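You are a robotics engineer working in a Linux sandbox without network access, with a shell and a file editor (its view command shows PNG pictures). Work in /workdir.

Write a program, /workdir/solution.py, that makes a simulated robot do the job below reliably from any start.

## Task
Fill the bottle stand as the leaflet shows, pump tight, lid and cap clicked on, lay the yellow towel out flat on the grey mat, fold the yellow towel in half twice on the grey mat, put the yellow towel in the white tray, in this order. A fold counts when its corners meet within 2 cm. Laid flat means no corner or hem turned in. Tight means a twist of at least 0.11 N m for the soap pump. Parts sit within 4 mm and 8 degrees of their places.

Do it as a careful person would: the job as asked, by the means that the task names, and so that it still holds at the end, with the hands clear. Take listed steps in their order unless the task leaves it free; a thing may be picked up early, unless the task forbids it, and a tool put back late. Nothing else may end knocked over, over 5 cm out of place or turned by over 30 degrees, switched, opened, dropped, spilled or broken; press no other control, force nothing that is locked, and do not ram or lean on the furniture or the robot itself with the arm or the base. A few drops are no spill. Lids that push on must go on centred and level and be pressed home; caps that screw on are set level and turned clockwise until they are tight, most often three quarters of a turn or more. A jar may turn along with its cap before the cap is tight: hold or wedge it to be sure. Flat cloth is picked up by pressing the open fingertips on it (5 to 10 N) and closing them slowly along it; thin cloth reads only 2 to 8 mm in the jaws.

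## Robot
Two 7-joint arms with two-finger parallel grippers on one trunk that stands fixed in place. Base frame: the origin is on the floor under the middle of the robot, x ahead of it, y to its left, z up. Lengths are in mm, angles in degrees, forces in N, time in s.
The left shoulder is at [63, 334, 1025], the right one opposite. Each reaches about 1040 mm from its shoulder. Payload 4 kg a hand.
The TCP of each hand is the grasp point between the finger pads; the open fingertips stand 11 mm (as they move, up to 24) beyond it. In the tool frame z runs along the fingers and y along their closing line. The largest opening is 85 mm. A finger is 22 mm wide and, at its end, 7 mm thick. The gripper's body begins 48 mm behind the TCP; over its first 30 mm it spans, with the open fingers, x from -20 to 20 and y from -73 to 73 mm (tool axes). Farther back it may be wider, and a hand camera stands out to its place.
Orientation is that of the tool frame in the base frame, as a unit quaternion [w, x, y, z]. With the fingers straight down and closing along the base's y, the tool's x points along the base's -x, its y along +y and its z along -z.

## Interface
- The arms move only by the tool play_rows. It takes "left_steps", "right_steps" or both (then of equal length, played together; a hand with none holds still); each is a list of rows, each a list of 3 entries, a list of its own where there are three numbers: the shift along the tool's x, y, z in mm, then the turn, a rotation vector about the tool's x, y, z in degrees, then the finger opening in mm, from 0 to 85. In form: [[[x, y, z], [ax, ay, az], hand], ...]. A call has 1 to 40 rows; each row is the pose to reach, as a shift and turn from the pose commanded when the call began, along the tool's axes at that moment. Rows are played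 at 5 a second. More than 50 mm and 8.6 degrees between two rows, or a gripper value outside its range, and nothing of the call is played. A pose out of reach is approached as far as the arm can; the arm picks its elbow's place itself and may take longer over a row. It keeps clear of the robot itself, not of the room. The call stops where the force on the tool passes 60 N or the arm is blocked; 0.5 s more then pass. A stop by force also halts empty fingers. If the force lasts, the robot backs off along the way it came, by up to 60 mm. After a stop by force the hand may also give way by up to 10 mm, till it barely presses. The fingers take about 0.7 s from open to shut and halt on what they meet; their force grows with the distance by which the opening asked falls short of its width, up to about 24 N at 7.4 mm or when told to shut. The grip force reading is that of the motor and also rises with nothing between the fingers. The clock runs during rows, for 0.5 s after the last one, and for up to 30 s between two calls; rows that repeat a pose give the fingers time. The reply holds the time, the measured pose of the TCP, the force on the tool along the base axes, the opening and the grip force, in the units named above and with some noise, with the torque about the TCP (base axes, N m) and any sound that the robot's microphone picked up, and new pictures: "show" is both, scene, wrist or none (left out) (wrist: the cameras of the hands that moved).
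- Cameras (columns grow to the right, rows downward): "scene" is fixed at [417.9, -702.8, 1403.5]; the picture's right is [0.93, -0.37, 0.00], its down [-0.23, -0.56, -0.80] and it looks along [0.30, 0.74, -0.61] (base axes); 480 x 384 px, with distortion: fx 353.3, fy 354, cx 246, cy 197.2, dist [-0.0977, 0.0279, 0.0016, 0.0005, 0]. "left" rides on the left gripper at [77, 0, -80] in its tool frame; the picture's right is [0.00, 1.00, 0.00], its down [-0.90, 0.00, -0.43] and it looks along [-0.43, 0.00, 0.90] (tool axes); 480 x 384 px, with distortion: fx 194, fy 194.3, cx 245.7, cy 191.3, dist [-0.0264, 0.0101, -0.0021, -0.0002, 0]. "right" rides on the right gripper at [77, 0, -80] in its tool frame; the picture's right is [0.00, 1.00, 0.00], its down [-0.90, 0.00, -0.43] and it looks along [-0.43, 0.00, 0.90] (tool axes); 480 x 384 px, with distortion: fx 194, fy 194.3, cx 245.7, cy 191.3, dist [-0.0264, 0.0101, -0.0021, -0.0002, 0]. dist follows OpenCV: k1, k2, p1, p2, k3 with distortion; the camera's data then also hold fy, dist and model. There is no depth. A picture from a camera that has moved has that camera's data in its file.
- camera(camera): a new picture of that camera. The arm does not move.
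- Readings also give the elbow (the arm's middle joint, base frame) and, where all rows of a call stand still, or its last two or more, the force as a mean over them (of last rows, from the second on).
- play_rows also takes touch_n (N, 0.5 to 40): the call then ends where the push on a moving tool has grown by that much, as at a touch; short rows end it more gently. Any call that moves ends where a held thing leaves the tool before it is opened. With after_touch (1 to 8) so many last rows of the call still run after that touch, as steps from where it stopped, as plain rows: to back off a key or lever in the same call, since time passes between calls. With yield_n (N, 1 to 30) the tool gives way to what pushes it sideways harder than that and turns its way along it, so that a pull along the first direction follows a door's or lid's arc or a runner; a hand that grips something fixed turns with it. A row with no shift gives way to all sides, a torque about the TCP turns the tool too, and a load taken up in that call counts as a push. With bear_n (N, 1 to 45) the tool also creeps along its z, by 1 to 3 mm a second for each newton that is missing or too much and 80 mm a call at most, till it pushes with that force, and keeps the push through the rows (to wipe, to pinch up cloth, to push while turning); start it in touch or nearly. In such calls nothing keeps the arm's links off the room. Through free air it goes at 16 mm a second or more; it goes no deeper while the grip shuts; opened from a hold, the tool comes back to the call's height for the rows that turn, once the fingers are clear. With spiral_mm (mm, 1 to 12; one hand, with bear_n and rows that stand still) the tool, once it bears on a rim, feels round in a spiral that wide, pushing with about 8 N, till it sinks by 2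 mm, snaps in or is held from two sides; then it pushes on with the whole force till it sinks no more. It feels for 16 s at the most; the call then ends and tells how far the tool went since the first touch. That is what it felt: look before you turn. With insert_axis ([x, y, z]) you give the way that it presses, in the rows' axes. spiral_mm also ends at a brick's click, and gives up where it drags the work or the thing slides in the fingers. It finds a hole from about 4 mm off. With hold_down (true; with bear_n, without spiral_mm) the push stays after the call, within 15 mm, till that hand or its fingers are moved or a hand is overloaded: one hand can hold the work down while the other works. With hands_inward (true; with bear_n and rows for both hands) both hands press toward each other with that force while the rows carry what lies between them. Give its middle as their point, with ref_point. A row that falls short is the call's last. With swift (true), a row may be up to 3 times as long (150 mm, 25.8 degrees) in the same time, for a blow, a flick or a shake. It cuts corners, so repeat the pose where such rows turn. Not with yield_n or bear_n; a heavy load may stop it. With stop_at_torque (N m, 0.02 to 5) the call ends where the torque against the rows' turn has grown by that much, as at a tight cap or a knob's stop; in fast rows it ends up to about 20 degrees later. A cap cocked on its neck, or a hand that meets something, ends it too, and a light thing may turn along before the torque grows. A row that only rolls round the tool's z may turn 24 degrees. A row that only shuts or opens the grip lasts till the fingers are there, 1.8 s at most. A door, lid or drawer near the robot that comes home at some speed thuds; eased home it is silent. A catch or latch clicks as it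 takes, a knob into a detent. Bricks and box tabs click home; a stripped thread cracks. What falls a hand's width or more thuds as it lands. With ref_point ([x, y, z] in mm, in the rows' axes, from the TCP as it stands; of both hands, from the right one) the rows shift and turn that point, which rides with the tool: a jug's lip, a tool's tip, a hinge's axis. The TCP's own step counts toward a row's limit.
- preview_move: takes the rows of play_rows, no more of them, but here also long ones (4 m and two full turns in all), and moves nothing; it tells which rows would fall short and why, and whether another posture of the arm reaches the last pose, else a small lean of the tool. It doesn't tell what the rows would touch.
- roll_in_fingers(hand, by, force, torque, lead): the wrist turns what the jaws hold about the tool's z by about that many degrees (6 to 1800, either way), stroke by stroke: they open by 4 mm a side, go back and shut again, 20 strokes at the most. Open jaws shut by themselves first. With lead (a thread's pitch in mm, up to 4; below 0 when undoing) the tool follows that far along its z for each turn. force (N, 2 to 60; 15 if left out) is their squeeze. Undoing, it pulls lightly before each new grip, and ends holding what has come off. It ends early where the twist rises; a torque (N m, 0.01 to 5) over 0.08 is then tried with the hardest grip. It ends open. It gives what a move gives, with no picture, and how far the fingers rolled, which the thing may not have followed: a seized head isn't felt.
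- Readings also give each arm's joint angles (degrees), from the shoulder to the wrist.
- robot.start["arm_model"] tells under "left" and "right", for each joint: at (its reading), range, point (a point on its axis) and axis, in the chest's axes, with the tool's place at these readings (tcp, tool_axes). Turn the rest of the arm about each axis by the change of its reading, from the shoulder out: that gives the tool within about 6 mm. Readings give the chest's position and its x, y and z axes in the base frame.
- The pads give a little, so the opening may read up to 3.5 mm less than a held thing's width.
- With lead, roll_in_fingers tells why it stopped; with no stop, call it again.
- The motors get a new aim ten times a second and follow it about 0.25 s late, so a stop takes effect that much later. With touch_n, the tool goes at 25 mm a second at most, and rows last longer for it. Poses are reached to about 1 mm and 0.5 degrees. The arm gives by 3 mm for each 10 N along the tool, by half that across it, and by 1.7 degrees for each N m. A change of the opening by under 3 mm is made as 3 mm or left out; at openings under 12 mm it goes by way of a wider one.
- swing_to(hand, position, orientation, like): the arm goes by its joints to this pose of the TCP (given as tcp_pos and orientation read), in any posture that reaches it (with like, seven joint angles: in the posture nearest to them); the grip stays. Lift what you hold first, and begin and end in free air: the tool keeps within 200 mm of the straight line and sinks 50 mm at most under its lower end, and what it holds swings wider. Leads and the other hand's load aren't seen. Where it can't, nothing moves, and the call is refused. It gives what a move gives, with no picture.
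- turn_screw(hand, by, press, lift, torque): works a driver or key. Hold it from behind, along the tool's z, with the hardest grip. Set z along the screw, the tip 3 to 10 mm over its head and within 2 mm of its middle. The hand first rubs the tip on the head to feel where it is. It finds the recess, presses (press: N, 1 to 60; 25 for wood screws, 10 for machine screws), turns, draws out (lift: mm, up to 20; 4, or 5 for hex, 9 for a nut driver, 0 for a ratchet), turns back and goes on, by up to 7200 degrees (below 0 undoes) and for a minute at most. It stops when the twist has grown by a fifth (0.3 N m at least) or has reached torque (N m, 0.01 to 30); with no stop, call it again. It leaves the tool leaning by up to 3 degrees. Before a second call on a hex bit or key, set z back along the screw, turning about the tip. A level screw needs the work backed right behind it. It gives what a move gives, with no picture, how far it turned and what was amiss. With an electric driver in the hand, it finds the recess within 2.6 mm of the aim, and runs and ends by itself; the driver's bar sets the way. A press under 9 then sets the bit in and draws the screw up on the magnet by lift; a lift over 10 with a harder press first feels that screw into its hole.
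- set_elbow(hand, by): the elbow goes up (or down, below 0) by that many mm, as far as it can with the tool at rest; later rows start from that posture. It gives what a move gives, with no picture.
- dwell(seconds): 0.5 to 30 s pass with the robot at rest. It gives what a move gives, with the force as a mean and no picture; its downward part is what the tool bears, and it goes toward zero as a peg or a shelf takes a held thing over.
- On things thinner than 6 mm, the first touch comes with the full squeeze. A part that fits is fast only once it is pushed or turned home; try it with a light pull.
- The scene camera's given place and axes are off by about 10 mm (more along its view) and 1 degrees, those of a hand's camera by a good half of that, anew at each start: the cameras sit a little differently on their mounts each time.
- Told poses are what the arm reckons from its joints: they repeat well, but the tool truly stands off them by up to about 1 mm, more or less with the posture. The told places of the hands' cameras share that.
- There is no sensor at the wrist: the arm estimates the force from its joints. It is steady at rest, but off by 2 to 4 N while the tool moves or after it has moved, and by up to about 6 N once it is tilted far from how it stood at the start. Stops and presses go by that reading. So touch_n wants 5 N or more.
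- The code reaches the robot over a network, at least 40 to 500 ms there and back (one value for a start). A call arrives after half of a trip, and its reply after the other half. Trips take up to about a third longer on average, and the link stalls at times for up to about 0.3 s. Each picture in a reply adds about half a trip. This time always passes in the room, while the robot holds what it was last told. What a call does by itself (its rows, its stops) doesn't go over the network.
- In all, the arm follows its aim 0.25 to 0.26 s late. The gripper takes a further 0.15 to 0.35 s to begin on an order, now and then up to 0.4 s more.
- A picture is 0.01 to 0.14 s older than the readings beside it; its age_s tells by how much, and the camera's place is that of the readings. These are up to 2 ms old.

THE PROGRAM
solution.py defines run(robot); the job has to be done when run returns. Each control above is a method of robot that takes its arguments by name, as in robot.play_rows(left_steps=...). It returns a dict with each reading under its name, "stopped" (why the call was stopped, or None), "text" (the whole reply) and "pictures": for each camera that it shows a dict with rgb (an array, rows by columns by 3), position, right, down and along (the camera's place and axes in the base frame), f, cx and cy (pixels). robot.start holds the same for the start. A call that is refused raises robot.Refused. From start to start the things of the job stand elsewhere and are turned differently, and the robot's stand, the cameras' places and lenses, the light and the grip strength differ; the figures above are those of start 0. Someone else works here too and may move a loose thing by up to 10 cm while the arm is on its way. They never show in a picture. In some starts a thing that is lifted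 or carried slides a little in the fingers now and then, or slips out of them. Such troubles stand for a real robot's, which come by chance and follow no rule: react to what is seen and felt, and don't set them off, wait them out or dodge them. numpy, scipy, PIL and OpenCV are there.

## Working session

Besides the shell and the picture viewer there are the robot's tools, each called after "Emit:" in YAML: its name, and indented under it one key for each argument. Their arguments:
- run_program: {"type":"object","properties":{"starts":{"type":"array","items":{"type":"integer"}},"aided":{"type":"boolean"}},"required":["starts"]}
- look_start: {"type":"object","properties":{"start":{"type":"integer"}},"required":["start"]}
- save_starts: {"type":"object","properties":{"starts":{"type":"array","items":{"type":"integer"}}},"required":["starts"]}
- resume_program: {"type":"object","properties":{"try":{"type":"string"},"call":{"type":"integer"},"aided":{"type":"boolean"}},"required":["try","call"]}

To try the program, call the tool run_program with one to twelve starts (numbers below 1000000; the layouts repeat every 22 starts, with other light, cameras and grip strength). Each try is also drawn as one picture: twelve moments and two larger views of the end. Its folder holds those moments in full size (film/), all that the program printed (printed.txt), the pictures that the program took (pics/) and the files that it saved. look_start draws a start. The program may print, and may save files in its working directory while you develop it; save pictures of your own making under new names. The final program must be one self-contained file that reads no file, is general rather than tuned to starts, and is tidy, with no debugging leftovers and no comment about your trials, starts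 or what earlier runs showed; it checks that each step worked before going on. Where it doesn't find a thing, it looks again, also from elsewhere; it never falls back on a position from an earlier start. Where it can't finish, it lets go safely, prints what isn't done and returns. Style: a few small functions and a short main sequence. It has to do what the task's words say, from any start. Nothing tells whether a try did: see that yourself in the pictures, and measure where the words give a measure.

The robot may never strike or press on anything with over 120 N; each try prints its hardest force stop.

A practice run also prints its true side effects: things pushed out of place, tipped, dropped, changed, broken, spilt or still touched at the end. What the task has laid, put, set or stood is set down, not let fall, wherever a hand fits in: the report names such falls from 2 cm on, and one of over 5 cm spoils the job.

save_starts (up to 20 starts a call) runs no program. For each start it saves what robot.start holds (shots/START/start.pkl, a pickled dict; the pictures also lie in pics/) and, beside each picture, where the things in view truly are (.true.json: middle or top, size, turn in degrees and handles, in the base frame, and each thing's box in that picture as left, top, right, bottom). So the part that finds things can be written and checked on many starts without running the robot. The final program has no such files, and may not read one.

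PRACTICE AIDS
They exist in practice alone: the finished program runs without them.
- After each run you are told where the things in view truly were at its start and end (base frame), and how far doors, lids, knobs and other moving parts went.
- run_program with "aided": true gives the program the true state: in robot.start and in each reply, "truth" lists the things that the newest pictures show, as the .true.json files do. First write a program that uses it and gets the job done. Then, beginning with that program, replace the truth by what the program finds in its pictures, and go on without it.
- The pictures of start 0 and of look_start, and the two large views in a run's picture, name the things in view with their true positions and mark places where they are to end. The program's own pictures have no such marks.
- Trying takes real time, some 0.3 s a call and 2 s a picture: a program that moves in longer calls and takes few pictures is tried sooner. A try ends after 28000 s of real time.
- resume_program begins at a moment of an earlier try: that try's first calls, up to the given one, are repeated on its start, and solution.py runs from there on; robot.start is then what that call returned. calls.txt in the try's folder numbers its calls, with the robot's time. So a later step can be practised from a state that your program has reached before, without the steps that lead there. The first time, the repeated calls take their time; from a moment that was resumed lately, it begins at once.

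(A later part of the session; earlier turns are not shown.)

```bash
cd /workdir; sed -n 261,490p dev/m_stand.py
```

```text
                           for place, axes, _, number in holds])
        seated = np.array([np.where(usable, self.rates(part, holds, place_of(seat) + 5 * UP, R, seat.entry + 5), -1) for seat, R, _ in goals])
        detours = np.array([[detour] for *_, detour in goals])
        direct = np.minimum(now, seated) - detours
        which, hold = np.unravel_index(direct.argmax(), direct.shape)
        seat, R, _ = goals[which]
        best = direct.max(), holds[hold], place_of(seat), R, seat
        if best[0] < 0.35 and not (part is self.pump and part.upright()):
            for place, R in self.stopovers(part, part.R):
                there = self.rates(part, holds, place, R, 30)
                onward = (np.minimum(there, seated) - detours).max() if part.upright() or part is self.pump else 1.0
                score = min(np.minimum(now, there).max(), onward) - 0.2
                if score > best[0]:
                    best = score, holds[np.minimum(now, there).argmax()], place, R, None
        log('PLAN', part.name, f'{best[0]:.2f} direct {direct.max():.2f} now {now.max():.2f} seat {seated[0].max():.2f}', best[4] and best[4].base.name, best[1][3],
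            'pick', part.R @ best[1][1][:, 0] * 100, part.R @ best[1][1][:, 2] * 100, 'put', best[3] @ best[1][1][:, 0] * 100, best[3] @ best[1][1][:, 2] * 100)
        if best[0] < -0.15:
            raise Trouble(f"there is no way to take hold of the {part.name}")
        return best[1:]

    # Handling

    def follow_hand(self, part):
        part.p, part.R = self.hand.p + self.hand.R @ self.hold[0], self.hand.R @ self.hold[1]

    def tool_for(self, p, R):
        """The pose of the tool that has the held part at this one."""
        axes = R @ self.hold[1].T
        return p - axes @ self.hold[0], axes

    def pick(self, part, grasp):
        hand, rig, (place, axes, width, _) = self.hand, self.rig, grasp
        p, R = part.place(place), part.R @ axes
        start = p - RUN_IN * R[:, 2]
        over = start + max(0, part.points()[:, 2].max() + 12 - hand_points(start, R, width + SPARE)[:, 2].min()) * UP
        rig.fly(hand, over, hand.within_reach(over, R), 85, self.table + HEADROOM + 30)
        self.check_unmoved(part, photograph(hand))
        rig.follow({hand: [(q, hand.within_reach(q, R), width + SPARE) for q in (over, over, start, start)]}, step=15)
        rig.go(hand, start, R)
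        if rig.feel(hand, p, 8.0) > 3:
            raise Trouble(f"the fingers met something at the {part.name}")
        rig.go(hand, opening=0)
        log('GRIP', part.name, hand.read('width'), hand.read('grip_force'), hand.read('ft_force'), hand.pose()[0] - p)
        if abs(hand.read("width") - width + 0.5) > 3:
            raise Trouble(f"the fingers missed the {part.name}")
        p, R = hand.p, hand.R
        middle = (part.at(0, 0, place[2]) - p) @ R
        self.hold = (part.p - p) @ R - (0, middle[1], 0), R.T @ part.R

    def carry(self, part, p, R):
        """Takes the held part to a pose, nowhere higher than it must go to clear the table and the other things."""
        hand, obstacles, goal = self.hand, self.obstacles(part), self.tool_for(p, R)

        def clear(place, axes):
            axes = hand.within_reach(place, axes)
            load, points = part.moved(place + axes @ self.hold[0], axes @ self.hold[1]), hand_points(place, axes, hand.read("width"))
            return (min(load.points()[:, 2].min() - 10, points[:, 2].min()) > self.table + 6
                    and all(min(body.gap(points), gap_between(body, load)) > 9 for body in obstacles if body.gap(place) < 200))

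        at, turned = hand.line((hand.p, hand.R), goal)
        poses = [at(share) for share in np.linspace(0, 1, 2 + int(max(norm(goal[0] - hand.p) / 20, turned / 5)))]
        heights = [next((z for z in hand.p[2] + np.arange(6, 300, 8) if clear(at_height(q, z), axes)), hand.p[2] + 300) for q, axes in poses]
        way = [(at_height(q, z), axes) for (q, axes), z in zip(poses, ndimage.maximum_filter1d(heights, 3))]
        self.rig.follow({hand: [(q, hand.within_reach(q, axes), None) for q, axes in way] + [(*goal, None)] * 2}, step=25)
        self.follow_hand(part)

    def let_go(self):
        hand, self.hold = self.hand, None
        self.rig.go(hand, opening=min(85, hand.read("width") + SPARE))
        clear = hand.p - RUN_IN * hand.R[:, 2]
        way = chain([hand.p, clear, at_height(clear, max(clear[2] + 20, self.table + HEADROOM + 30))], 4)
        self.rig.follow({hand: [(p, hand.within_reach(p, hand.R), None) for p in way]})

    def set_down(self, part, p, R):
        """Puts the held part on a free place."""
        self.carry(part, p + 18 * UP, R)
        self.rig.feel(self.hand, self.hand.p - 24 * UP)
        part.p, part.R = p, R
        self.let_go()

    def sight_slide(self, part):
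        """Sees how far the part has slid in the fingers; gives the view."""
        self.follow_hand(part)
        view, twin = photograph(self.hand), part.moved(part.p, part.R)
        seen = fit(twin, [view], [0.01, 0.01, 6, 0.01, 0.01, 0.01], self.others(part), (14, 6, 3))[0]
        log('SLIDE', part.name, f'{seen:.2f}', twin.p - part.p); report(self.rig.robot, self, 'held', [part])
        if seen > 0.15:
            part.p, self.hold = twin.p, ((twin.p - self.hand.p) @ self.hand.R, self.hold[1])
        return view

    def insert(self, part, seat, R):
        """Lowers the held part into or onto its base, hopping about where it meets the rim."""
        hand, rig, base = self.hand, self.rig, seat.base
        self.carry(part, place_of(seat) + (seat.entry + 14) * UP, R)
        base.p = self.check_unmoved(base, self.sight_slide(part)).p
        p, height = place_of(seat), seat.entry + 9
        for hop in HOPS:
            rig.follow({hand: [(at_height(hand.p, hand.p[2] + 3 * bool(hop.any())), None, None),
                               (*self.tool_for(p + hop + height * UP, R), None)]}, step=10)
            rig.go(hand, *self.tool_for(p + hop + (height - 1) * UP, R))
            rig.feel(hand, hand.p - (height + 8) * UP)
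            self.follow_hand(part)
            log('INSERT', part.name, part.p - p, turn_of(part.R @ R.T), hand.read('ft_force'))
            if part.p[2] > p[2] + 2:
                rig.press(hand, 8)
                self.follow_hand(part)
                log('PRESS', part.name, part.p - p, hand.read('ft_force'))
            if part.p[2] > p[2] + seat.slack and not hop.any():
                self.sight_slide(part)
            if part.p[2] < p[2] + seat.slack:
                part.p, part.R = at_height(part.p, p[2]), R
                return self.let_go()
            height = part.p[2] - p[2] + 9
        rig.go(hand, *self.tool_for(at_height(part.p, p[2] + seat.entry + 14), R), step=10)
        raise Trouble(f"the {part.name} does not go home")

    def park(self, part, rested):
        """Frees the hand after a mishap; a part that it still holds is put down as it rested before."""
        if self.hold:
            self.rig.play({self.hand: [(self.hand.p, self.hand.R, 0)] * 5})
        if not self.hold or self.hand.read("width") < 2:
            self.let_go()
        elif part is self.pump and rested[2, 2] > 0.9:
            self.insert(part, self.rack, rested)
        else:
            hold = [(-self.hold[0] @ self.hold[1], self.hold[1].T, self.hand.read("width"), 0)]
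            self.set_down(part, *max(self.stopovers(part, rested), key=lambda pose: self.rates(part, hold, *pose, 30)[0]))

    def bring(self, part):
        """Takes a part to its seat, by way of the mat if need be, till it is seen to sit there."""
        self.inspect(self.seats[part].base)
        for _ in range(9):
            self.inspect(part)
            if self.sits(part):
                return self.done.add(part)
            before = part.p, part.R
            grasp, p, R, seat = self.plan(part)
            try:
                self.pick(part, grasp)
                if seat:
                    self.insert(part, seat, R)
                else:
                    self.set_down(part, p, R)
            except Trouble as trouble:
                print(f"Trying again: {trouble}.")
                log('TROUBLE', trouble)
                part.p, part.R = before
                with suppress(Trouble):
                    self.park(part, before[1])
                part.p = None
                self.survey()
        raise Trouble(f"the {part.name} does not get to its place")

    def click(self, part):
        """Sets a lid or cap on and presses it with the shut fingers till it is heard to snap."""
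        hand, rig, snaps = self.hand, self.rig, self.rig.snaps
        self.bring(part)
        top = part.at(0, 0, part.local(part.points())[:, 2].max())
        poses = [(top - tip_length(0) * R[:, 2], R) for R in (aim(azimuth, tilt) for azimuth in range(0, 360, 15) for tilt in (0, 5, 10, 20))]
        p, R = max(poses, key=lambda pose: self.rate(*pose, 0, 30, self.obstacles(part, self.seats[part].base)))
        rig.fly(hand, p + 20 * UP, hand.within_reach(p + 20 * UP, R), 0, self.table + HEADROOM + 30)
        rig.go(hand, p + 8 * UP, R)
        rig.feel(hand, p - 8 * UP)
        log('TOP', part.name, (hand.p + tip_length(0) * hand.R[:, 2])[2] - self.table - 6, hand.read('ft_force'), R[:, 2])
        for force in (16, 24, 32, 42):
            rig.press(hand, force, 6)
            log('TOP', force, rig.snaps - snaps, (hand.p + tip_length(0) * hand.R[:, 2])[2] - self.table - 6, hand.read('ft_force'))
            if rig.snaps > snaps:
                break
        rig.go(hand, hand.p + 45 * UP, step=10)
        self.let_go()

    def stroke(self, by):
        """Turns the pump's collar by up to that many degrees, the fingers clear of the nozzle even if they slip; tells how far."""
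        hand, rig, pump = self.hand, self.rig, self.pump
        bearing, (height, depth, width) = hand.bearing(pump.p), pump.grips[0]

        def pose(azimuth, tilt):
            R = aim(bearing + azimuth, tilt)
            return self.soap.at(0, 0, 92 + height) - (tip_length(width) - depth) * R[:, 2], R

        tilt = max(range(0, 36, 3), key=lambda t: min(0.15, *(hand.ease(*pose(a, t)) for a in (-STROKE, 0, STROKE))))
        nozzle = heading(pump.R[:, 0]) - bearing
        first = min((a for a in range(-STROKE, STROKE + 1) if all(abs(wrap(nozzle - a + slip, 180)) < NOZZLE_PLAY for slip in (0, SLIP))),
                    key=lambda a: abs(a + by / 2))
        last, (p, R) = np.clip(first + by, -STROKE, STROKE), pose(first, tilt)
        if norm(hand.p - p) > 45:
            rig.fly(hand, p + 50 * UP, hand.within_reach(p + 50 * UP, R), 85, self.table + HEADROOM + 30)
            rig.follow({hand: [(q, hand.within_reach(q, R), None) for q in np.linspace(p + 40 * UP, p, 4)]})
        else:
            back = (pose(a, tilt) for a in np.linspace(wrap(heading(hand.R[:, 0]) - bearing), first, 8))
            rig.follow({hand: [(q + 6 * UP, axes, 85) for q, axes in back]})
        rig.go(hand, p, R)
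        rig.go(hand, opening=0)
        log('STROKE', by, tilt, first, 'nozzle', wrap(heading(pump.R[:, 0])), hand.read('width'), hand.read('ft_force'), hand.p - p)
        if abs(hand.read("width") - width) > 3:
            raise Trouble("the fingers missed the pump's collar")
        start, azimuths = hand.R, np.r_[first, first, np.linspace(first, last, 2 + int(abs(last - first) / 4.5)), last]
        stop = rig.play({hand: [(*pose(a, tilt), 0) for a in azimuths]}, bear_n=8, insert_axis=(-UP @ hand.R).tolist(), stop_at_torque=0.6)
        turned = turn_of(hand.R @ start.T)[2]
        log('TURNED', turned, bool(stop), hand.read('ft_force'), hand.read('torque').tolist(), hand.p - p)
        pump.R = turn(turned * UP) @ pump.R
        pump.p = pump.p + PITCH * turned / 360 * UP
        rig.go(hand, opening=85)
        log('OPENED', hand.read('torque').tolist())
        return turned

    def turn_pump(self, by):
        """Turns the pump stroke by stroke and looks at it; tells how far the fingers turned and how far it lags behind them."""
        turned = 0.0
        with suppress(Trouble):
            for _ in range(16):
                if abs(by - turned) > 2.5:
                    turned += self.stroke(by - turned)
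        self.let_go()
        reckoned = self.pump.R
        self.inspect(self.pump)
        log('LAG', turned, turn_of(self.pump.R @ reckoned.T)[2], self.pump.p - self.seat_of(self.pump))
        return turned, turn_of(self.pump.R @ reckoned.T)[2]

    def tighten(self):
        """Sets the pump on with its nozzle to the front, where the thread ends too, and screws it down till its collar slips in the grip."""
        self.bring(self.pump)
        left = THREAD + 0.75 * SLIP
        for _ in range(14):
            turned, lag = self.turn_pump(-max(left, SLIP))
            left += turned + lag
            if lag > 0.4 * SLIP and self.pump.p[2] < self.seat_of(self.pump)[2] - 4:
                return
        raise Trouble("the pump does not get tight")
```

```bash
cd /workdir; cat dev/devlog.py dev/xt.py dev/x13.py; sed -n 243,250p dev/m_towel.py; cat tools/build.sh
```

```text
# ---- development aids
import os, time, pickle, json, re, traceback
START = int(re.search(r'start(\d+)', os.getcwd()).group(1)) if re.search(r'start(\d+)', os.getcwd()) else -1
_LOG = open('log.txt', 'a') if START >= 0 else None
np.set_printoptions(precision=1, suppress=True, linewidth=200)
def log(*a):
    print(*[round(float(x), 2) if isinstance(x, (float, np.floating)) else x for x in a], file=_LOG, flush=True)
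class Spy:
    def __init__(s, robot):
        s._r = robot; s.start = robot.start; s.Refused = robot.Refused; s.n = 0; s.t0 = time.time(); s.last = robot.start; s.truth = robot.start.get('truth'); s.T = {}; s.rig = None
        s.note(s.truth)
    def note(s, truth):
        for t in truth or []: s.T.setdefault(t['name'], {}).update(t)
    def __getattr__(s, name):
        def call(**kw):
            try:
                r = getattr(s._r, name)(**kw)
            except s.Refused as e:
                log('REFUSED', name, e); raise
            s.n += 1
            if 'time_s' in r: s.last = r
            if r.get('truth') is not None: s.truth = r['truth']; s.note(s.truth)
            hs = [h for h in ('left', 'right') if h + '_steps' in kw or kw.get('hand') == h]
            o = {k: (v if not isinstance(v, list) else np.round(v, 2).tolist()) for k, v in kw.items() if not k.endswith('_steps')}
            msg = f"#{s.n} t={r.get('time_s')} rt={time.time()-s.t0:.0f} {name} {o}"
            if 'time_s' in r:
                for h in hs:
                    msg += f" | {h[0]} n={len(kw.get(h+'_steps',[]))} p={r[h+'_tcp_pos']} w={r[h+'_width']} gf={r[h+'_grip_force']} F={r[h+'_ft_force']} Tz={r[h+'_torque'][2]} q={np.round(r[h+'_joint angles']).astype(int).tolist()}"
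            extra = [l for l in r['text'].split('\n') if not re.match(r'(left_|right_|chest|time_s|taken|left joints allow|right joints allow)', l)]
            log(msg, *(['>>', *extra] if extra else []))
            for cam, pic in r['pictures'].items():
                os.makedirs('v', exist_ok=True)
                h = getattr(s.rig, cam, None)
                pickle.dump({'cam': cam, 'pic': pic, 'state': {k: v for k, v in s.last.items() if k not in ('pictures', 'arm_model', 'truth')}, 'truth': r.get('truth'),
                             'mount': h and h.mount, 'gain': h and h.gain}, open(f'v/{s.n:03d}_{cam}.pkl', 'wb'))
            return r
        return call
    def thing(s, name, key='centre'):
        return next((t for t in s.truth if t['name'] == name and key in t), None)
def report(robot, bench, tag, things=None):
    for t in things or bench.things:
        k = robot.T.get(t.name)
        if k is None or t.p is None: log('TRUTH', tag, t.name, 'missing', t.p, k); continue
        q = t.local(t.points()); c = t.place((q.min(0) + q.max(0)) / 2)
        log('TRUTH', tag, t.name, 'err', c - k['centre'], 'yaw', wrap(heading(t.R[:, 0]) - k['yaw'] - 90), 'true', k['centre'], k['yaw'], k['tilt'])
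def run(robot):
    robot = Spy(robot); rig = robot.rig = Rig(robot)
    try: job(robot, rig)
    except TimeoutError: log('TIME')
    except Exception: log(traceback.format_exc())

def begin(robot, rig):
    for h in rig.hands: rig.swing(h, *h.rest)
    mat, views = find_mat(rig), []
    for hand in reversed(rig.hands):
        if norm(hand.shoulder - mat.p) < 900:
            views += calibrate(hand, mat); rig.fly(hand, *hand.rest, 85, mat.p[2] + 190)
            log('MAT', mat.p, heading(mat.R[:, 0]), hand.mount.round(2).tolist(), hand.gain.round(2).tolist())
    return mat, Bench(rig, mat, views)

def bottles(robot, rig, B, parts=None):
    B.survey()
    for part in parts or (B.jar, B.gargle, B.soap): B.bring(part)
    try: B.tighten()
    except Trouble as e: log('TROUBLE', e); B.let_go()
    for part in () if parts else (B.lid, B.cap):
        B.click(part); B.inspect(part)

def tc(robot): return np.array(robot.T['yellow towel']['own_corners'])

def towel_trials(robot, rig, W, choose, until):
    P = {}
    def note(cloth):
        c = tc(robot); log('SEEN', robot.n, robot.T['yellow towel']['lies_open'], f'{cloth.area / 292 / 312:.2f}', c[:, :2].astype(int).tolist(),
                           [(round(float(k.score), 2), int(norm(c[:, :2] - k.p[:2]).min())) for k in cloth.corners[:5]])
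    def phase(tag):
        if K.get('phase') == 'fold' and tag != 'opened': robot.camera(camera='scene'); P[tag] = tc(robot)
    def mark(far, near):
        c = tc(robot); q = c[norm(c - far).argmin()]; m = np.array(robot.T['yellow towel']['centre'])
        s = np.sign(W.mat.local(q) - W.mat.local(m))[:2]
        log('MARK', robot.n, int(far[2] - 744), (((far - q) @ W.mat.R)[:2] * s).round().astype(int).tolist(), (((near - q) @ W.mat.R)[:2] * s).round().astype(int).tolist(), s.astype(int).tolist())
    def check():
        if rig.reply['time_s'] > until: raise TimeoutError
    W.phase = phase; W.mark = mark; W.note = lambda cloth: (note(cloth), K.get('phase') == 'flat' and check())
    rnd = np.random.RandomState(START); trial = move = 0
    spread = lambda c: int(norm(c[:, None, :2] - c[None, :, :2]).max())
    def local(origin, x, y):
        F = frame(at_height(origin, 744), heading(x)); s = np.sign(F.R[:, 1] @ y)
        return lambda p: (F.local(np.asarray(p)) * (1, s, 1)).round().astype(int)
    stack = lambda c, q: local(c[0], q[0] + q[1] - q[2] - q[3], q[0] - q[1])
    def dump(tag, L, order, states, **more):
        log(tag, json.dumps(dict(n=robot.n, t=rig.reply['time_s'], **more, **{k: L(c[order]).tolist() for k, c in states.items()})))
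    while True:
        trial += 1
        pick = choose(rnd, trial); K.update(pick); log('TRIAL', trial, rig.reply['time_s'], pick)
        try:
            K['phase'] = 'flat'; quad = W.flatten(); c0 = tc(robot); K['phase'] = 'fold'; P.clear()
            want = W.fold_once(quad)
            half = W.see(8).bounds(want); c1 = tc(robot)
            L = local(want[:2].mean(0), want[0] + want[1] - want[2] - want[3], want[1] - want[0])
            l0 = L(c0); fix = sorted(np.argsort(l0[:, 0])[2:], key=lambda k: l0[k, 1]); mov = sorted(np.argsort(l0[:, 0])[:2], key=lambda k: l0[k, 1])
            dump('F1', L, fix + mov, dict(before=c0, **P, after=c1), v=pick['v1'], seen=L(half)[:, :2].tolist(), want=L(want)[:, :2].tolist(), ids=[int(k) for k in mov])
            if norm(c1[mov] - c1[fix]).max() > 45: continue
            for again in range(3):
                P.clear()
                try: want = W.fold_twice(half); break
                except Trouble as e:
                    log('TROUBLE', e); half = W.see(8).bounds(half); c1 = tc(robot)
            else: continue
            quarter = W.see(14, 280).bounds(want); c2 = tc(robot)
            L = local(want[0], want[0] + want[1] - want[2] - want[3], want[0] - want[1])
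            k = int(L(c1[fix[1]])[0] > L(c1[fix[0]])[0]); order = [fix[k], mov[k], mov[1 - k], fix[1 - k]]
            dump('F2', L, order, dict(before=c1, **P, after=c2), v=pick['v2'], spread=spread(c2), seen=L(quarter)[:, :2].tolist(), want=L(want)[:, :2].tolist())
            while spread(c2) < 50:
                check(); name, lift = next_lift(move); K.update(lift); move += 1; P.clear()
                goal = frame(W.mat.at(-20, 20 * W.side), heading(W.mat.R[:, 0])) if not lift.get('tray') else W.tray
                L0 = stack(c2[order], quarter); before = L0(c2[order]); ok = True
                try: want = W.put_away(quarter, goal)
                except Trouble as e: log('TROUBLE', e); want = quarter; ok = False
                quarter = W.see(14, 280).bounds(want); s0, c2 = spread(c2), tc(robot)
                dump('F3', stack(c2[order], quarter), order, dict(after=c2, **{k: c for k, c in P.items() if k != 'pinched'}), v=name, ok=ok, spread=[s0, spread(c2)], before=before.tolist(),
                     pinched=L0(P['pinched'][order]).tolist() if P else None, off=goal.local(np.array(robot.T['yellow towel']['centre']))[:2].round().tolist(),
                     top=robot.T['yellow towel']['top_z'], size=norm(quarter - np.roll(quarter, 1, 0)).round().tolist())
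                if lift.get('tray') and ok: return
                if norm(quarter - np.roll(quarter, 1, 0)).max() > 190: break
        except Trouble as e:
            log('TROUBLE', e)
            if 'flat' in str(e) or 'seen' in str(e) or 'corner' in str(e): break

V1 = dict(A=dict(open1=24, mode1='retreat', k1=4), B=dict(open1=44, mode1='up', k1=0))
V2 = dict(A=dict(end2=22, open2=30, mode2='retreat', lean2=9, along2=50, k2=-8, keep=0), B=dict(end2=24, open2=44, mode2='up', lean2=12, along2=35, k2=-10, keep=1))
LIFTS = dict(a=(20, 20, 45, 85), b=(32, 32, 45, 85), c=(42, 42, 45, 70), d=(20, 20, 135, 85), e=(36, 36, 135, 85), f=(45, 25, 0, 70), g=(25, 45, 90, 70))
TOWELS = (0, 8, 3, 14, 16, 5, 21, 2, 7, 13)
def choose(r, trial):
    k = TOWELS.index(START) + trial
    return {**V1['AB'[k % 2]], **V2['AB'[k // 2 % 2]], 'v1': 'AB'[k % 2], 'v2': 'AB'[k // 2 % 2]}
def next_lift(move):
    k = TOWELS.index(START); name = 'adbecfg'[(k + move * (1 + k % 3)) % 7]; mode = ('spread', 'up')[(k // 7 + move) % 2]
    return name + mode[0], dict(zip(('px', 'py', 'phi', 'open3'), LIFTS[name]), mode3=mode)

def job(robot, rig):
    mat, B = begin(robot, rig)
    if START not in TOWELS: return bottles(robot, rig, B, [B.soap])
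    towel_trials(robot, rig, Laundry(rig, mat, [B.stand]), choose, 400)
            for hand in hands:
                self.rig.play({hand: [(hand.p, hand.R, share * opening) for share in (0, 0, 0, 0, 0.2, 0.4, 0.6, 0.8, 1, 1)]},
                              bear_n=K.get('spread3', 6), insert_axis=(-UP @ hand.R).tolist())
        else:
            self.rig.play({hand: [(hand.p + abs(hand.R[2, 1]) * opening / 2 * UP, hand.R, opening)] * 5 for hand in hands})
        self.phase('opened')
        away = away * (mode == 'retreat')
        self.rig.follow({hand: [(p, hand.within_reach(p, hand.R), None) for p in (
cd /workdir; x=$1; cat dev/m_geometry.py dev/m_motion.py dev/m_view.py dev/m_things.py dev/m_stand.py $(ls dev/m_towel.py dev/m_main.py 2>/dev/null) dev/devlog.py dev/xt.py dev/$x.py > solution.py; python3 -m py_compile solution.py && wc -l solution.py
```

```bash
cd /workdir; for s in 0 8 3 14 16 5 21 2 7 13; do echo "== $s"; grep '^MARK' runs/022_start$s/log.txt | cut -c6- | tr '\n' ';' | cut -c1-900; echo; done
```

```text
== 0
52 3 [1, 1] [0, -1] [1, 1];54 3 [3, 1] [-1, 2] [1, -1];56 3 [1, 1] [-4, -1] [-1, 1];58 3 [-2, 2] [-2, -1] [-1, -1];77 8 [1, 2] [2, 0] [1, 1];79 8 [0, -3] [-3, -1] [1, -1];93 8 [2, 1] [2, 0] [1, 1];95 8 [1, -4] [-3, -1] [1, -1];110 8 [0, 1] [4, -1] [1, 1];112 8 [2, -3] [3, 1] [1, -1];128 14 [11, 5] [-6, 0] [1, 1];

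== 8
69 2 [3, 3] [-1, 1] [1, 1];71 2 [8, 3] [0, 1] [1, -1];73 2 [-2, 2] [-3, 0] [-1, 1];75 2 [-2, 0] [0, -3] [-1, -1];94 7 [1, 3] [2, 2] [1, 1];96 7 [4, -2] [4, 0] [1, -1];111 13 [-3, 0] [1, 4] [1, 1];126 13 [7, 3] [1, -1] [1, 1];141 13 [4, 2] [2, 3] [1, 1];156 13 [8, 2] [16, -10] [1, 1];

== 3
52 2 [-1, -4] [-3, -2] [1, 1];54 2 [-2, 2] [1, 1] [1, -1];56 2 [3, 0] [2, -1] [-1, 1];58 2 [2, 0] [-1, 0] [-1, -1];77 7 [-7, 5] [-6, 3] [1, 1];79 7 [-2, 1] [-6, 0] [1, -1];93 7 [-8, 5] [-7, 6] [1, 1];95 7 [-1, -8] [-1, -4] [1, -1];110 13 [7, -5] [-7, 2] [1, 1];

== 14
69 1 [2, 2] [-2, 0] [1, 1];71 1 [5, 4] [-2, 2] [1, -1];73 1 [-1, 1] [0, 0] [-1, 1];75 1 [1, 0] [0, 3] [-1, -1];94 6 [0, 1] [-1, 2] [1, 1];96 6 [0, -3] [1, -3] [1, -1];111 12 [1, 3] [11, -4] [1, 1];126 12 [11, -1] [-14, 14] [1, 1];132 12 [10, 2] [-14, 13] [1, 1];138 12 [11, 2] [-13, 14] [1, 1];144 12 [11, 3] [-13, 12] [1, 1];150 12 [11, 3] [-14, 13] [1, 1];156 12 [11, 2] [-14, 13] [1, 1];162 12 [11, 2] [-13, 14] [1, 1];168 12 [11, 3] [-13, 13] [1, 1];174 12 [11, 2] [-13, 14] [1, 1];180 12 [10, 3] [-14, 14] [1, 1];186 12 [10, 3] [-15, 15] [1, 1];192 12 [11, 2] [-14, 15] [1, 1];198 12 [11, 2] [-14, 13] [1, 1];204 12 [10, 1] [-14, 14] [1, 1];210 12 [10, 2] [-14, 14] [1, 1];216 12 [11, 2] [-14, 14] [1, 1];222 12 [11, 2] [-7, 15] [1, 1];228 12 [11, 2] [-14, 14] [1, 1];

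== 16
69 2 [5, 4] [1, -2] [1, 1];71 2 [3, 2] [-1, 0] [1, -1];73 2 [-2, -1] [-4, -1] [-1, 1];75 2 [-2, 3] [-1, -1] [-1, -1];94 7 [-3, 5] [0, 5] [1, 1];96 7 [7, -3] [2, 1] [1, -1];112 7 [-3, 6] [0, 5] [1, 1];114 7 [-1, 3] [0, 7] [1, -1];129 13 [8, 3] [11, -3] [1, 1];144 13 [0, 10] [-4, 5] [1, 1];159 13 [6, 5] [10, -6] [1, 1];

== 5
68 2 [3, 1] [-2, -2] [1, 1];70 2 [3, 2] [1, 1] [1, -1];72 2 [-1, 1] [-1, -2] [-1, 1];74 2 [-2, 1] [-1, -2] [-1, -1];93 7 [-1, -1] [2, -1] [1, 1];95 7 [3, -3] [2, 0] [1, -1];109 7 [0, -1] [2, 0] [1, 1];111 7 [0, 1] [1, 0] [1, -1];127 13 [15, -3] [-4, -5] [1, 1];143 13 [21, 17] [-14, 1] [1, 1];149 13 [1, -3] [3, 1] [1, 1];167 13 [25, -4] [-2, -2] [1, 1];174 13 [-1, 22] [1, -1] [1, 1];180 13 [3, 23] [1, -11] [1, 1];187 13 [1, 21] [-1, -2] [1, 1];

== 21
41 2 [-1, 0] [2, -3] [-1, -1];43 2 [3, -1] [1, 1] [1, -1];45 2 [0, 0] [3, -3] [-1, 1];47 2 [4, 5] [0, -1] [1, 1];

== 2
86 3 [2, 4] [0, 0] [1, 1];88 3 [3, -1] [1, 0] [1, -1];90 3 [1, 4] [0, 0] [-1, 1];92 3 [0, 1] [0, -2] [-1, -1];111 8 [-6, -1] [4, 0] [1, 1];113 8 [9, -2] [17, -13] [1, -1];129 14 [4, 2] [1, 5] [1, 1];

== 7
96 2 [3, 0] [0, -2] [1, 1];98 2 [3, 3] [-2, 2] [1, -1];100 2 [0, 7] [-2, 2] [-1, 1];102 2 [0, 4] [1, 1] [-1, -1];121 7 [-1, -1] [2, 1] [1, -1];123 7 [-1, -4] [2, -8] [1, 1];138 13 [3, -4] [-3, 10] [1, -1];

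== 13
52 3 [2, 1] [-2, 0] [1, 1];54 3 [4, 1] [0, 2] [1, -1];56 3 [0, 1] [-1, 1] [-1, 1];58 3 [-1, 0] [-1, 1] [-1, -1];76 8 [-7, 8] [-1, 8] [1, 1];78 8 [-1, 11] [-5, 17] [1, -1];93 14 [0, 3] [0, -6] [1, 1];108 14 [14, 15] [4, 3] [1, 1];
```

```bash
cd /workdir; for s in 34 1; do echo "== $s"; grep -E '^(PLAN|TROUBLE|INSERT|PRESS|SLIDE|LAG|GRIP|SEARCH)|left the tool' runs/022_start$s/log.txt | cut -c1-170 | sed -n 8,70p; done
```

```text
== 34
PLAN soap bottle 0.78 direct 0.78 now 0.80 seat 0.78 bottle stand 0 pick [-44.5  87.8  17.4] [ -7.8  15.5 -98.5] put [98.5  0.  17.4] [ 17.4   0.  -98.5]
GRIP soap bottle 51.9 36.2 [ 2.1  1.2 -0.1] [ 0.9 -0.5 -0.3]
SLIDE soap bottle 0.61 [-0.   0.  -1.8]
INSERT soap bottle [0.5 0.3 1. ] [ 0.  -0.1  0.1] [ 0.   0.  -1.1]
PLAN soap pump 0.29 direct 0.29 now 0.55 seat -0.14 pump holder 0 pick [98.2  3.8 18.3] [ 18.3   0.7 -98.3] put [   0.   -0. -100.] [ 50.2 -86.5   0. ]
GRIP soap pump 30.4 37.0 [ 0.8 -1.1  1.1] [ 0.1 -0.5  0.2]
SLIDE soap pump 0.10 [-0. -0.  5.]
INSERT soap pump [ 0.7  0.4 34.1] [ 0.1 -0.4  0.1] [ 0.9  3.  -1.5]
PRESS soap pump [ 1.5  1.4 33.3] [0.8 5.7 7.8]
SLIDE soap pump 0.09 [-0.   0.  -6.9]
INSERT soap pump [ 1.8  0.8 33.1] [ 0.1 -0.   0.1] [0.3 2.4 1.4]
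PRESS soap pump [ 1.6  1.4 32.9] [1.7 5.  6.9]
INSERT soap pump [ 0.6  2.7 32.9] [ 0.1 -0.4 -0.1] [1.7 2.5 1.2]
PRESS soap pump [ 1.4  4.3 32.3] [1.  5.4 7.5]
INSERT soap pump [-1.6  1.7 32.8] [-0.1 -0.2  0. ] [-0.2  3.3  1. ]
PRESS soap pump [-1.   3.2 32.4] [0.8 3.3 7.7]
INSERT soap pump [-1.9 -0.4 32.9] [-0.1 -0.4  0.1] [ 1.3  1.9 -0.1]
PRESS soap pump [-1.3  0.3 32.6] [0.9 4.1 7.8]
INSERT soap pump [-0.3 -2.4 33.2] [-0.  -0.1  0.2] [2.5 3.6 0.3]
PRESS soap pump [ 0.5 -1.1 32.8] [1.  4.9 7.6]
INSERT soap pump [ 1.9 -1.5 32.7] [-0.2 -0.2 -0.2] [1.  3.9 0.6]
PRESS soap pump [ 2.5  0.4 32.2] [1.8 4.9 8.5]
INSERT soap pump [ 1.9  3.8 31.3] [-0.5 -0.2  0.2] [1.1 2.6 1.5]
PRESS soap pump [ 2.   3.6 31.2] [-1.1  4.   7.8]
INSERT soap pump [-2.3  3.5 31.3] [-0.2 -0.  -0.2] [ 1.9  2.9 -0.5]
PRESS soap pump [-2.   3.6 31.2] [-0.2  2.9  9.5]
INSERT soap pump [-3.8  0.4 32.2] [ 0.2 -0.1 -0.2] [2.5 3.6 0.5]
PRESS soap pump [-4.6  1.7 31.5] [-1.7  3.6  8.3]
INSERT soap pump [-2.3 -2.4 32.5] [-0.1 -0.3  0.4] [ 1.8  3.2 -0.1]
PRESS soap pump [-2.7 -2.  32.1] [0.  4.7 8.5]
INSERT soap pump [ 1.6 -3.3 33. ] [ 0.  -0.3 -0.2] [0.9 1.3 1.8]
PRESS soap pump [ 2.1 -2.9 32.8] [-1.2  3.   8.4]
INSERT soap pump [ 4.1  0.9 31.7] [0.1 0.  0.4] [-0.3  1.9 -0.2]
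PRESS soap pump [ 3.8  1.9 31.5] [-1.9  4.3  7.9]
TROUBLE the soap pump does not go home
SEARCH soap pump 0.68 [624.6 135.1 761.6] [ 98.4 -17.5  -2. ] [ 17.   97.2 -16.4]
PLAN soap pump 0.50 direct 0.50 now 0.80 seat 0.23 pump holder 0 pick [-11.5 -65.2  75. ] [-13.  -73.8 -66.2] put [  0.  -61.6 -78.8] [ -0.   78.8 -61.6]
GRIP soap pump 30.8 36.9 [ 1.1  2.5 -0.1] [-0.7  0.1 -1.2]
#174 t=351.7 rt=656 play_rows {} | l n=27 p=[645.6, 306.4, 858.2] w=0.0 gf=29.9 F=[0.2, 0.4, -0.6] Tz=-0.01 q=[-15, 62, -56, 60, 52, 87, 62] >> stopped in row 14 (left ha
TROUBLE a move stopped: stopped in row 14 (left hand): the held thing left the tool; the commanded pose is now the measured one
SEARCH soap pump 0.86 [606.9 255.2 765. ] [ 97.5 -18.2  13.1] [ 21.6  91.6 -33.9]
PLAN soap pump 0.43 direct 0.43 now 0.79 seat -1.00 pump holder 0 pick [ 20.   84.5 -49.6] [-11.4 -48.3 -86.8] put [ 6.  16.3 98.5] [ 34.1  92.4 -17.4]
GRIP soap pump 30.8 37.0 [ 1.1  2.1 -0.2] [-0.  -0.3  1.3]
SLIDE soap pump 0.41 [ 0.  -0.  -0.3]
INSERT soap pump [-0.2  0.6  1.6] [-0.2 -0.2 -0. ] [2.7 0.1 2.5]
PLAN soap pump 0.78 direct 0.78 now 0.80 seat 0.78 soap bottle 0 pick [-60.9  77.6 -16.5] [ 11.  -12.4 -98.6] put [-95.2  25.2 -17.4] [ 16.8  -4.5 -98.5]
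GRIP soap pump 30.8 36.6 [0.7 0.1 1.2] [-0.5 -0.4 -0.5]
SLIDE soap pump 0.72 [0.  0.  1.7]
INSERT soap pump [-0.1 -0.1  9.6] [-0.4 -0.1 -0.1] [0.4 0.1 0.3]
PRESS soap pump [-0.2 -0.   9.2] [-1.8 -0.4  7.1]
LAG -742.15 19.71 [-0.6  0.1 -5.3]
== 1
PLAN soap bottle 0.76 direct 0.76 now 0.80 seat 0.78 bottle stand 0 pick [ 65.3 -67.5  34.2] [ 23.8 -24.6 -94. ] put [-0.4 94.  34.2] [ -0.1  34.2 -94. ]
GRIP soap bottle 52.0 42.8 [ 1.9 -0.7  2.4] [ 0.6  0.3 -0.1]
SLIDE soap bottle 0.71 [ 0.  -0.   0.7]
INSERT soap bottle [-0.  -0.4 20.1] [0.1 0.  0.1] [ 0.1 -2.3 -1.9]
PRESS soap bottle [-0.2 -0.4  7.7] [ 0.7 -3.2 -3.1]
PLAN soap pump 0.45 direct 0.45 now 0.80 seat -1.00 pump holder 0 pick [ 32.1 -86.6  38.2] [ 13.3 -35.9 -92.4] put [ -7.9 -36.6 -92.7] [ 19.6  90.6 -37.5]
GRIP soap pump 30.4 43.2 [ 0.6 -0.4  0.5] [0.7 0.6 0.3]
SLIDE soap pump 0.24 [-0.   0.   0.1]
INSERT soap pump [ 0.4  0.4 92.7] [ 0.3  0.  -0.1] [-0.3 -0.2  0.9]
PRESS soap pump [ 0.2  0.  92.7] [-1.3 -0.9  7.8]
SLIDE soap pump 0.26 [ 0.   0.  -0.7]
INSERT soap pump [ 1.   0.3 91.9] [0.  0.2 0.2] [ 1.5 -1.1  0.4]
PRESS soap pump [ 0.9 -0.1 91.9] [-0.1 -2.1  9.1]
INSERT soap pump [-0.6  2.2 91.9] [0.1 0.1 0.1] [ 1.4 -0.8  1.3]
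PRESS soap pump [-0.6  1.8 91.8] [ 0.2 -1.5  8.6]
INSERT soap pump [-1.2  0.5 91.6] [ 0.   0.1 -0.3] [-0.5 -0.6 -0.2]
PRESS soap pump [-1.8  0.6 78.9] [ 0.4 -0.3 -1.4]
INSERT soap pump [-1.8 -0.7 -0.1] [-0.1 -0.5  0.4] [ 0.5 -0.9  0.2]
PLAN soap pump 0.78 direct 0.78 now 0.80 seat 0.78 soap bottle 0 pick [-67.4  72.  -16.7] [ 11.4 -12.2 -98.6] put [-95.2  25.1 -17.4] [ 16.8  -4.4 -98.5]
GRIP soap pump 30.8 42.7 [-0.3 -1.1 -0.6] [-0.3 -0.7  1.2]
#127 t=262.5 rt=459 play_rows {} | l n=20 p=[657.7, 417.7, 960.4] w=0.0 gf=27.2 F=[1.0, -0.5, -1.5] Tz=0.13 q=[8, 44, 43, 66, -38, 78, -102] >> stopped in row 6 (left han
TROUBLE a move stopped: stopped in row 6 (left hand): the held thing left the tool; the commanded pose is now the measured one
SEARCH soap pump 0.68 [654.2 412.2 828.2] [ 85.2 -52.4  -0. ] [  0.3   0.4 100. ]
PLAN soap pump 0.78 direct 0.78 now 0.80 seat 0.78 soap bottle 0 pick [-69.2  70.3 -16.3] [ 11.8 -11.3 -98.7] put [-95.2  25.3 -17.4] [ 16.8  -4.5 -98.5]
GRIP soap pump 30.8 43.0 [ 1.3 -2.2 -0.8] [-0.7  0.3  0.1]
SLIDE soap pump 0.44 [-0.  -0.   1.6]
INSERT soap pump [-0.2  0.2  2.4] [ 0.2 -0.1  0.1] [ 0.1 -2.1  0.9]
PRESS soap pump [0.3 0.1 2.5] [-3.  -2.9  7.8]
LAG -741.43 19.43 [-0.5 -0.1 -5.3]
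```

```bash
cd /workdir; ls runs/022_start34/ runs/022_start34/film | head -40; grep -nE '^#|^PLAN|^INSERT' runs/022_start34/log.txt | grep -A12 'PLAN soap pump 0.29' | cut -c1-230; grep 'TRUTH' runs/022_start34/log.txt | grep -E 'pump' | head -5; ls runs/022_start34/v | tr '\n' ' '
```

```text
runs/022_start34/:
calls.txt
film
film.png
log.txt
pics
printed.txt
solution.py
v

runs/022_start34/film:
00_0s.png
01_28s.png
02_53s.png
03_84s.png
04_122s.png
05_159s.png
06_200s.png
07_253s.png
08_314s.png
09_418s.png
10_520s.png
11_616s.png
119:PLAN soap pump 0.29 direct 0.29 now 0.55 seat -0.14 pump holder 0 pick [98.2  3.8 18.3] [ 18.3   0.7 -98.3] put [   0.   -0. -100.] [ 50.2 -86.5   0. ]
120:#88 t=198.2 rt=325 play_rows {'swift': True} | l n=12 p=[618.8, 481.7, 811.4] w=85.1 gf=0.1 F=[1.1, 0.5, 0.4] Tz=0.18 q=[-30, 47, -23, 88, 23, 40, -4]
121:#89 t=None rt=326 camera {'camera': 'left'}
123:#90 t=200.0 rt=328 play_rows {} | l n=4 p=[618.1, 481.8, 810.0] w=47.3 gf=0.1 F=[1.5, 0.1, 0.9] Tz=0.18 q=[-31, 47, -24, 88, 23, 39, -4]
124:#91 t=200.9 rt=331 play_rows {} | l n=1 p=[619.1, 482.5, 810.0] w=47.3 gf=0.1 F=[-0.4, 0.3, 0.2] Tz=0.12 q=[-31, 47, -24, 88, 23, 39, -4]
125:#92 t=203.3 rt=333 play_rows {'touch_n': 8.0} | l n=8 p=[625.1, 482.6, 773.8] w=47.3 gf=0.0 F=[0.2, 0.5, 0.5] Tz=0.08 q=[-29, 51, -22, 88, 24, 36, -4]
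126:#93 t=205.8 rt=340 play_rows {} | l n=1 p=[625.5, 481.7, 774.6] w=30.4 gf=37.0 F=[0.8, -1.1, 1.1] Tz=0.02 q=[-29, 50, -21, 88, 24, 36, -5]
128:#94 t=214.8 rt=368 play_rows {} | l n=38 p=[646.0, 463.0, 944.8] w=27.5 gf=37.4 F=[1.8, 3.4, -0.3] Tz=-0.47 q=[-64, 77, -45, 72, -45, 72, -52]
129:#95 t=None rt=371 camera {'camera': 'left'}
132:#96 t=217.0 rt=375 play_rows {} | l n=2 p=[646.9, 461.8, 940.9] w=27.5 gf=36.4 F=[1.1, 2.9, -0.8] Tz=-0.35 q=[-64, 78, -45, 72, -45, 72, -52]
133:#97 t=217.9 rt=377 play_rows {} | l n=1 p=[647.8, 461.7, 939.5] w=27.5 gf=36.5 F=[0.4, 2.2, -0.9] Tz=-0.18 q=[-63, 78, -45, 71, -45, 72, -52]
134:#98 t=221.7 rt=383 play_rows {'touch_n': 6.0} | l n=22 p=[647.9, 462.4, 873.6] w=27.5 gf=36.4 F=[0.9, 3.0, -1.5] Tz=-0.31 q=[-62, 85, -44, 68, -42, 72, -48] >> stopped in row 15 (left hand): the force on the tool changed by as
135:INSERT soap pump [ 0.7  0.4 34.1] [ 0.1 -0.4  0.1] [ 0.9  3.  -1.5]
TRUTH inspect soap pump err [0.1 1.5 2.7] yaw -117.79 true [656.0, 474.0, 764.0] 114.0 100
TRUTH held soap pump err [-0.5 -2.5 15.5] yaw 7.94 true [660.0, 458.0, 901.0] 142.0 5
TRUTH held soap pump err [-0.7 -2.2 15.5] yaw 8.08 true [663.0, 458.0, 829.0] 142.0 4
TRUTH inspect soap pump err [1.  1.1 1.3] yaw 178.96 true [611.0, 120.0, 765.0] 81.0 100
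TRUTH inspect soap pump err [0.2 0.2 1.5] yaw 149.95 true [594.0, 241.0, 768.0] 110.0 109
004_right.pkl 006_right.pkl 008_right.pkl 010_right.pkl 012_right.pkl 018_left.pkl 020_left.pkl 022_left.pkl 024_left.pkl 026_left.pkl 032_left.pkl 034_left.pkl 036_left.pkl 038_left.pkl 040_left.pkl 042_left.pkl 044_left.pkl 046_left.pkl 048_left.pkl 050_left.pkl 052_left.pkl 054_left.pkl 060_left.pkl 067_left.pkl 069_left.pkl 073_left.pkl 075_left.pkl 077_left.pkl 081_left.pkl 083_left.pkl 085_left.pkl 087_left.pkl 089_left.pkl 095_left.pkl 100_left.pkl 157_left.pkl 159_left.pkl 161_left.pkl 163_left.pkl 165_left.pkl 167_left.pkl 169_left.pkl 179_left.pkl 181_left.pkl 183_left.pkl 185_left.pkl 187_left.pkl 189_left.pkl 191_left.pkl 197_left.pkl 204_left.pkl 206_left.pkl 208_left.pkl 210_left.pkl 216_left.pkl 224_left.pkl 228_left.pkl 232_left.pkl 277_left.pkl 279_left.pkl 283_left.pkl 
```

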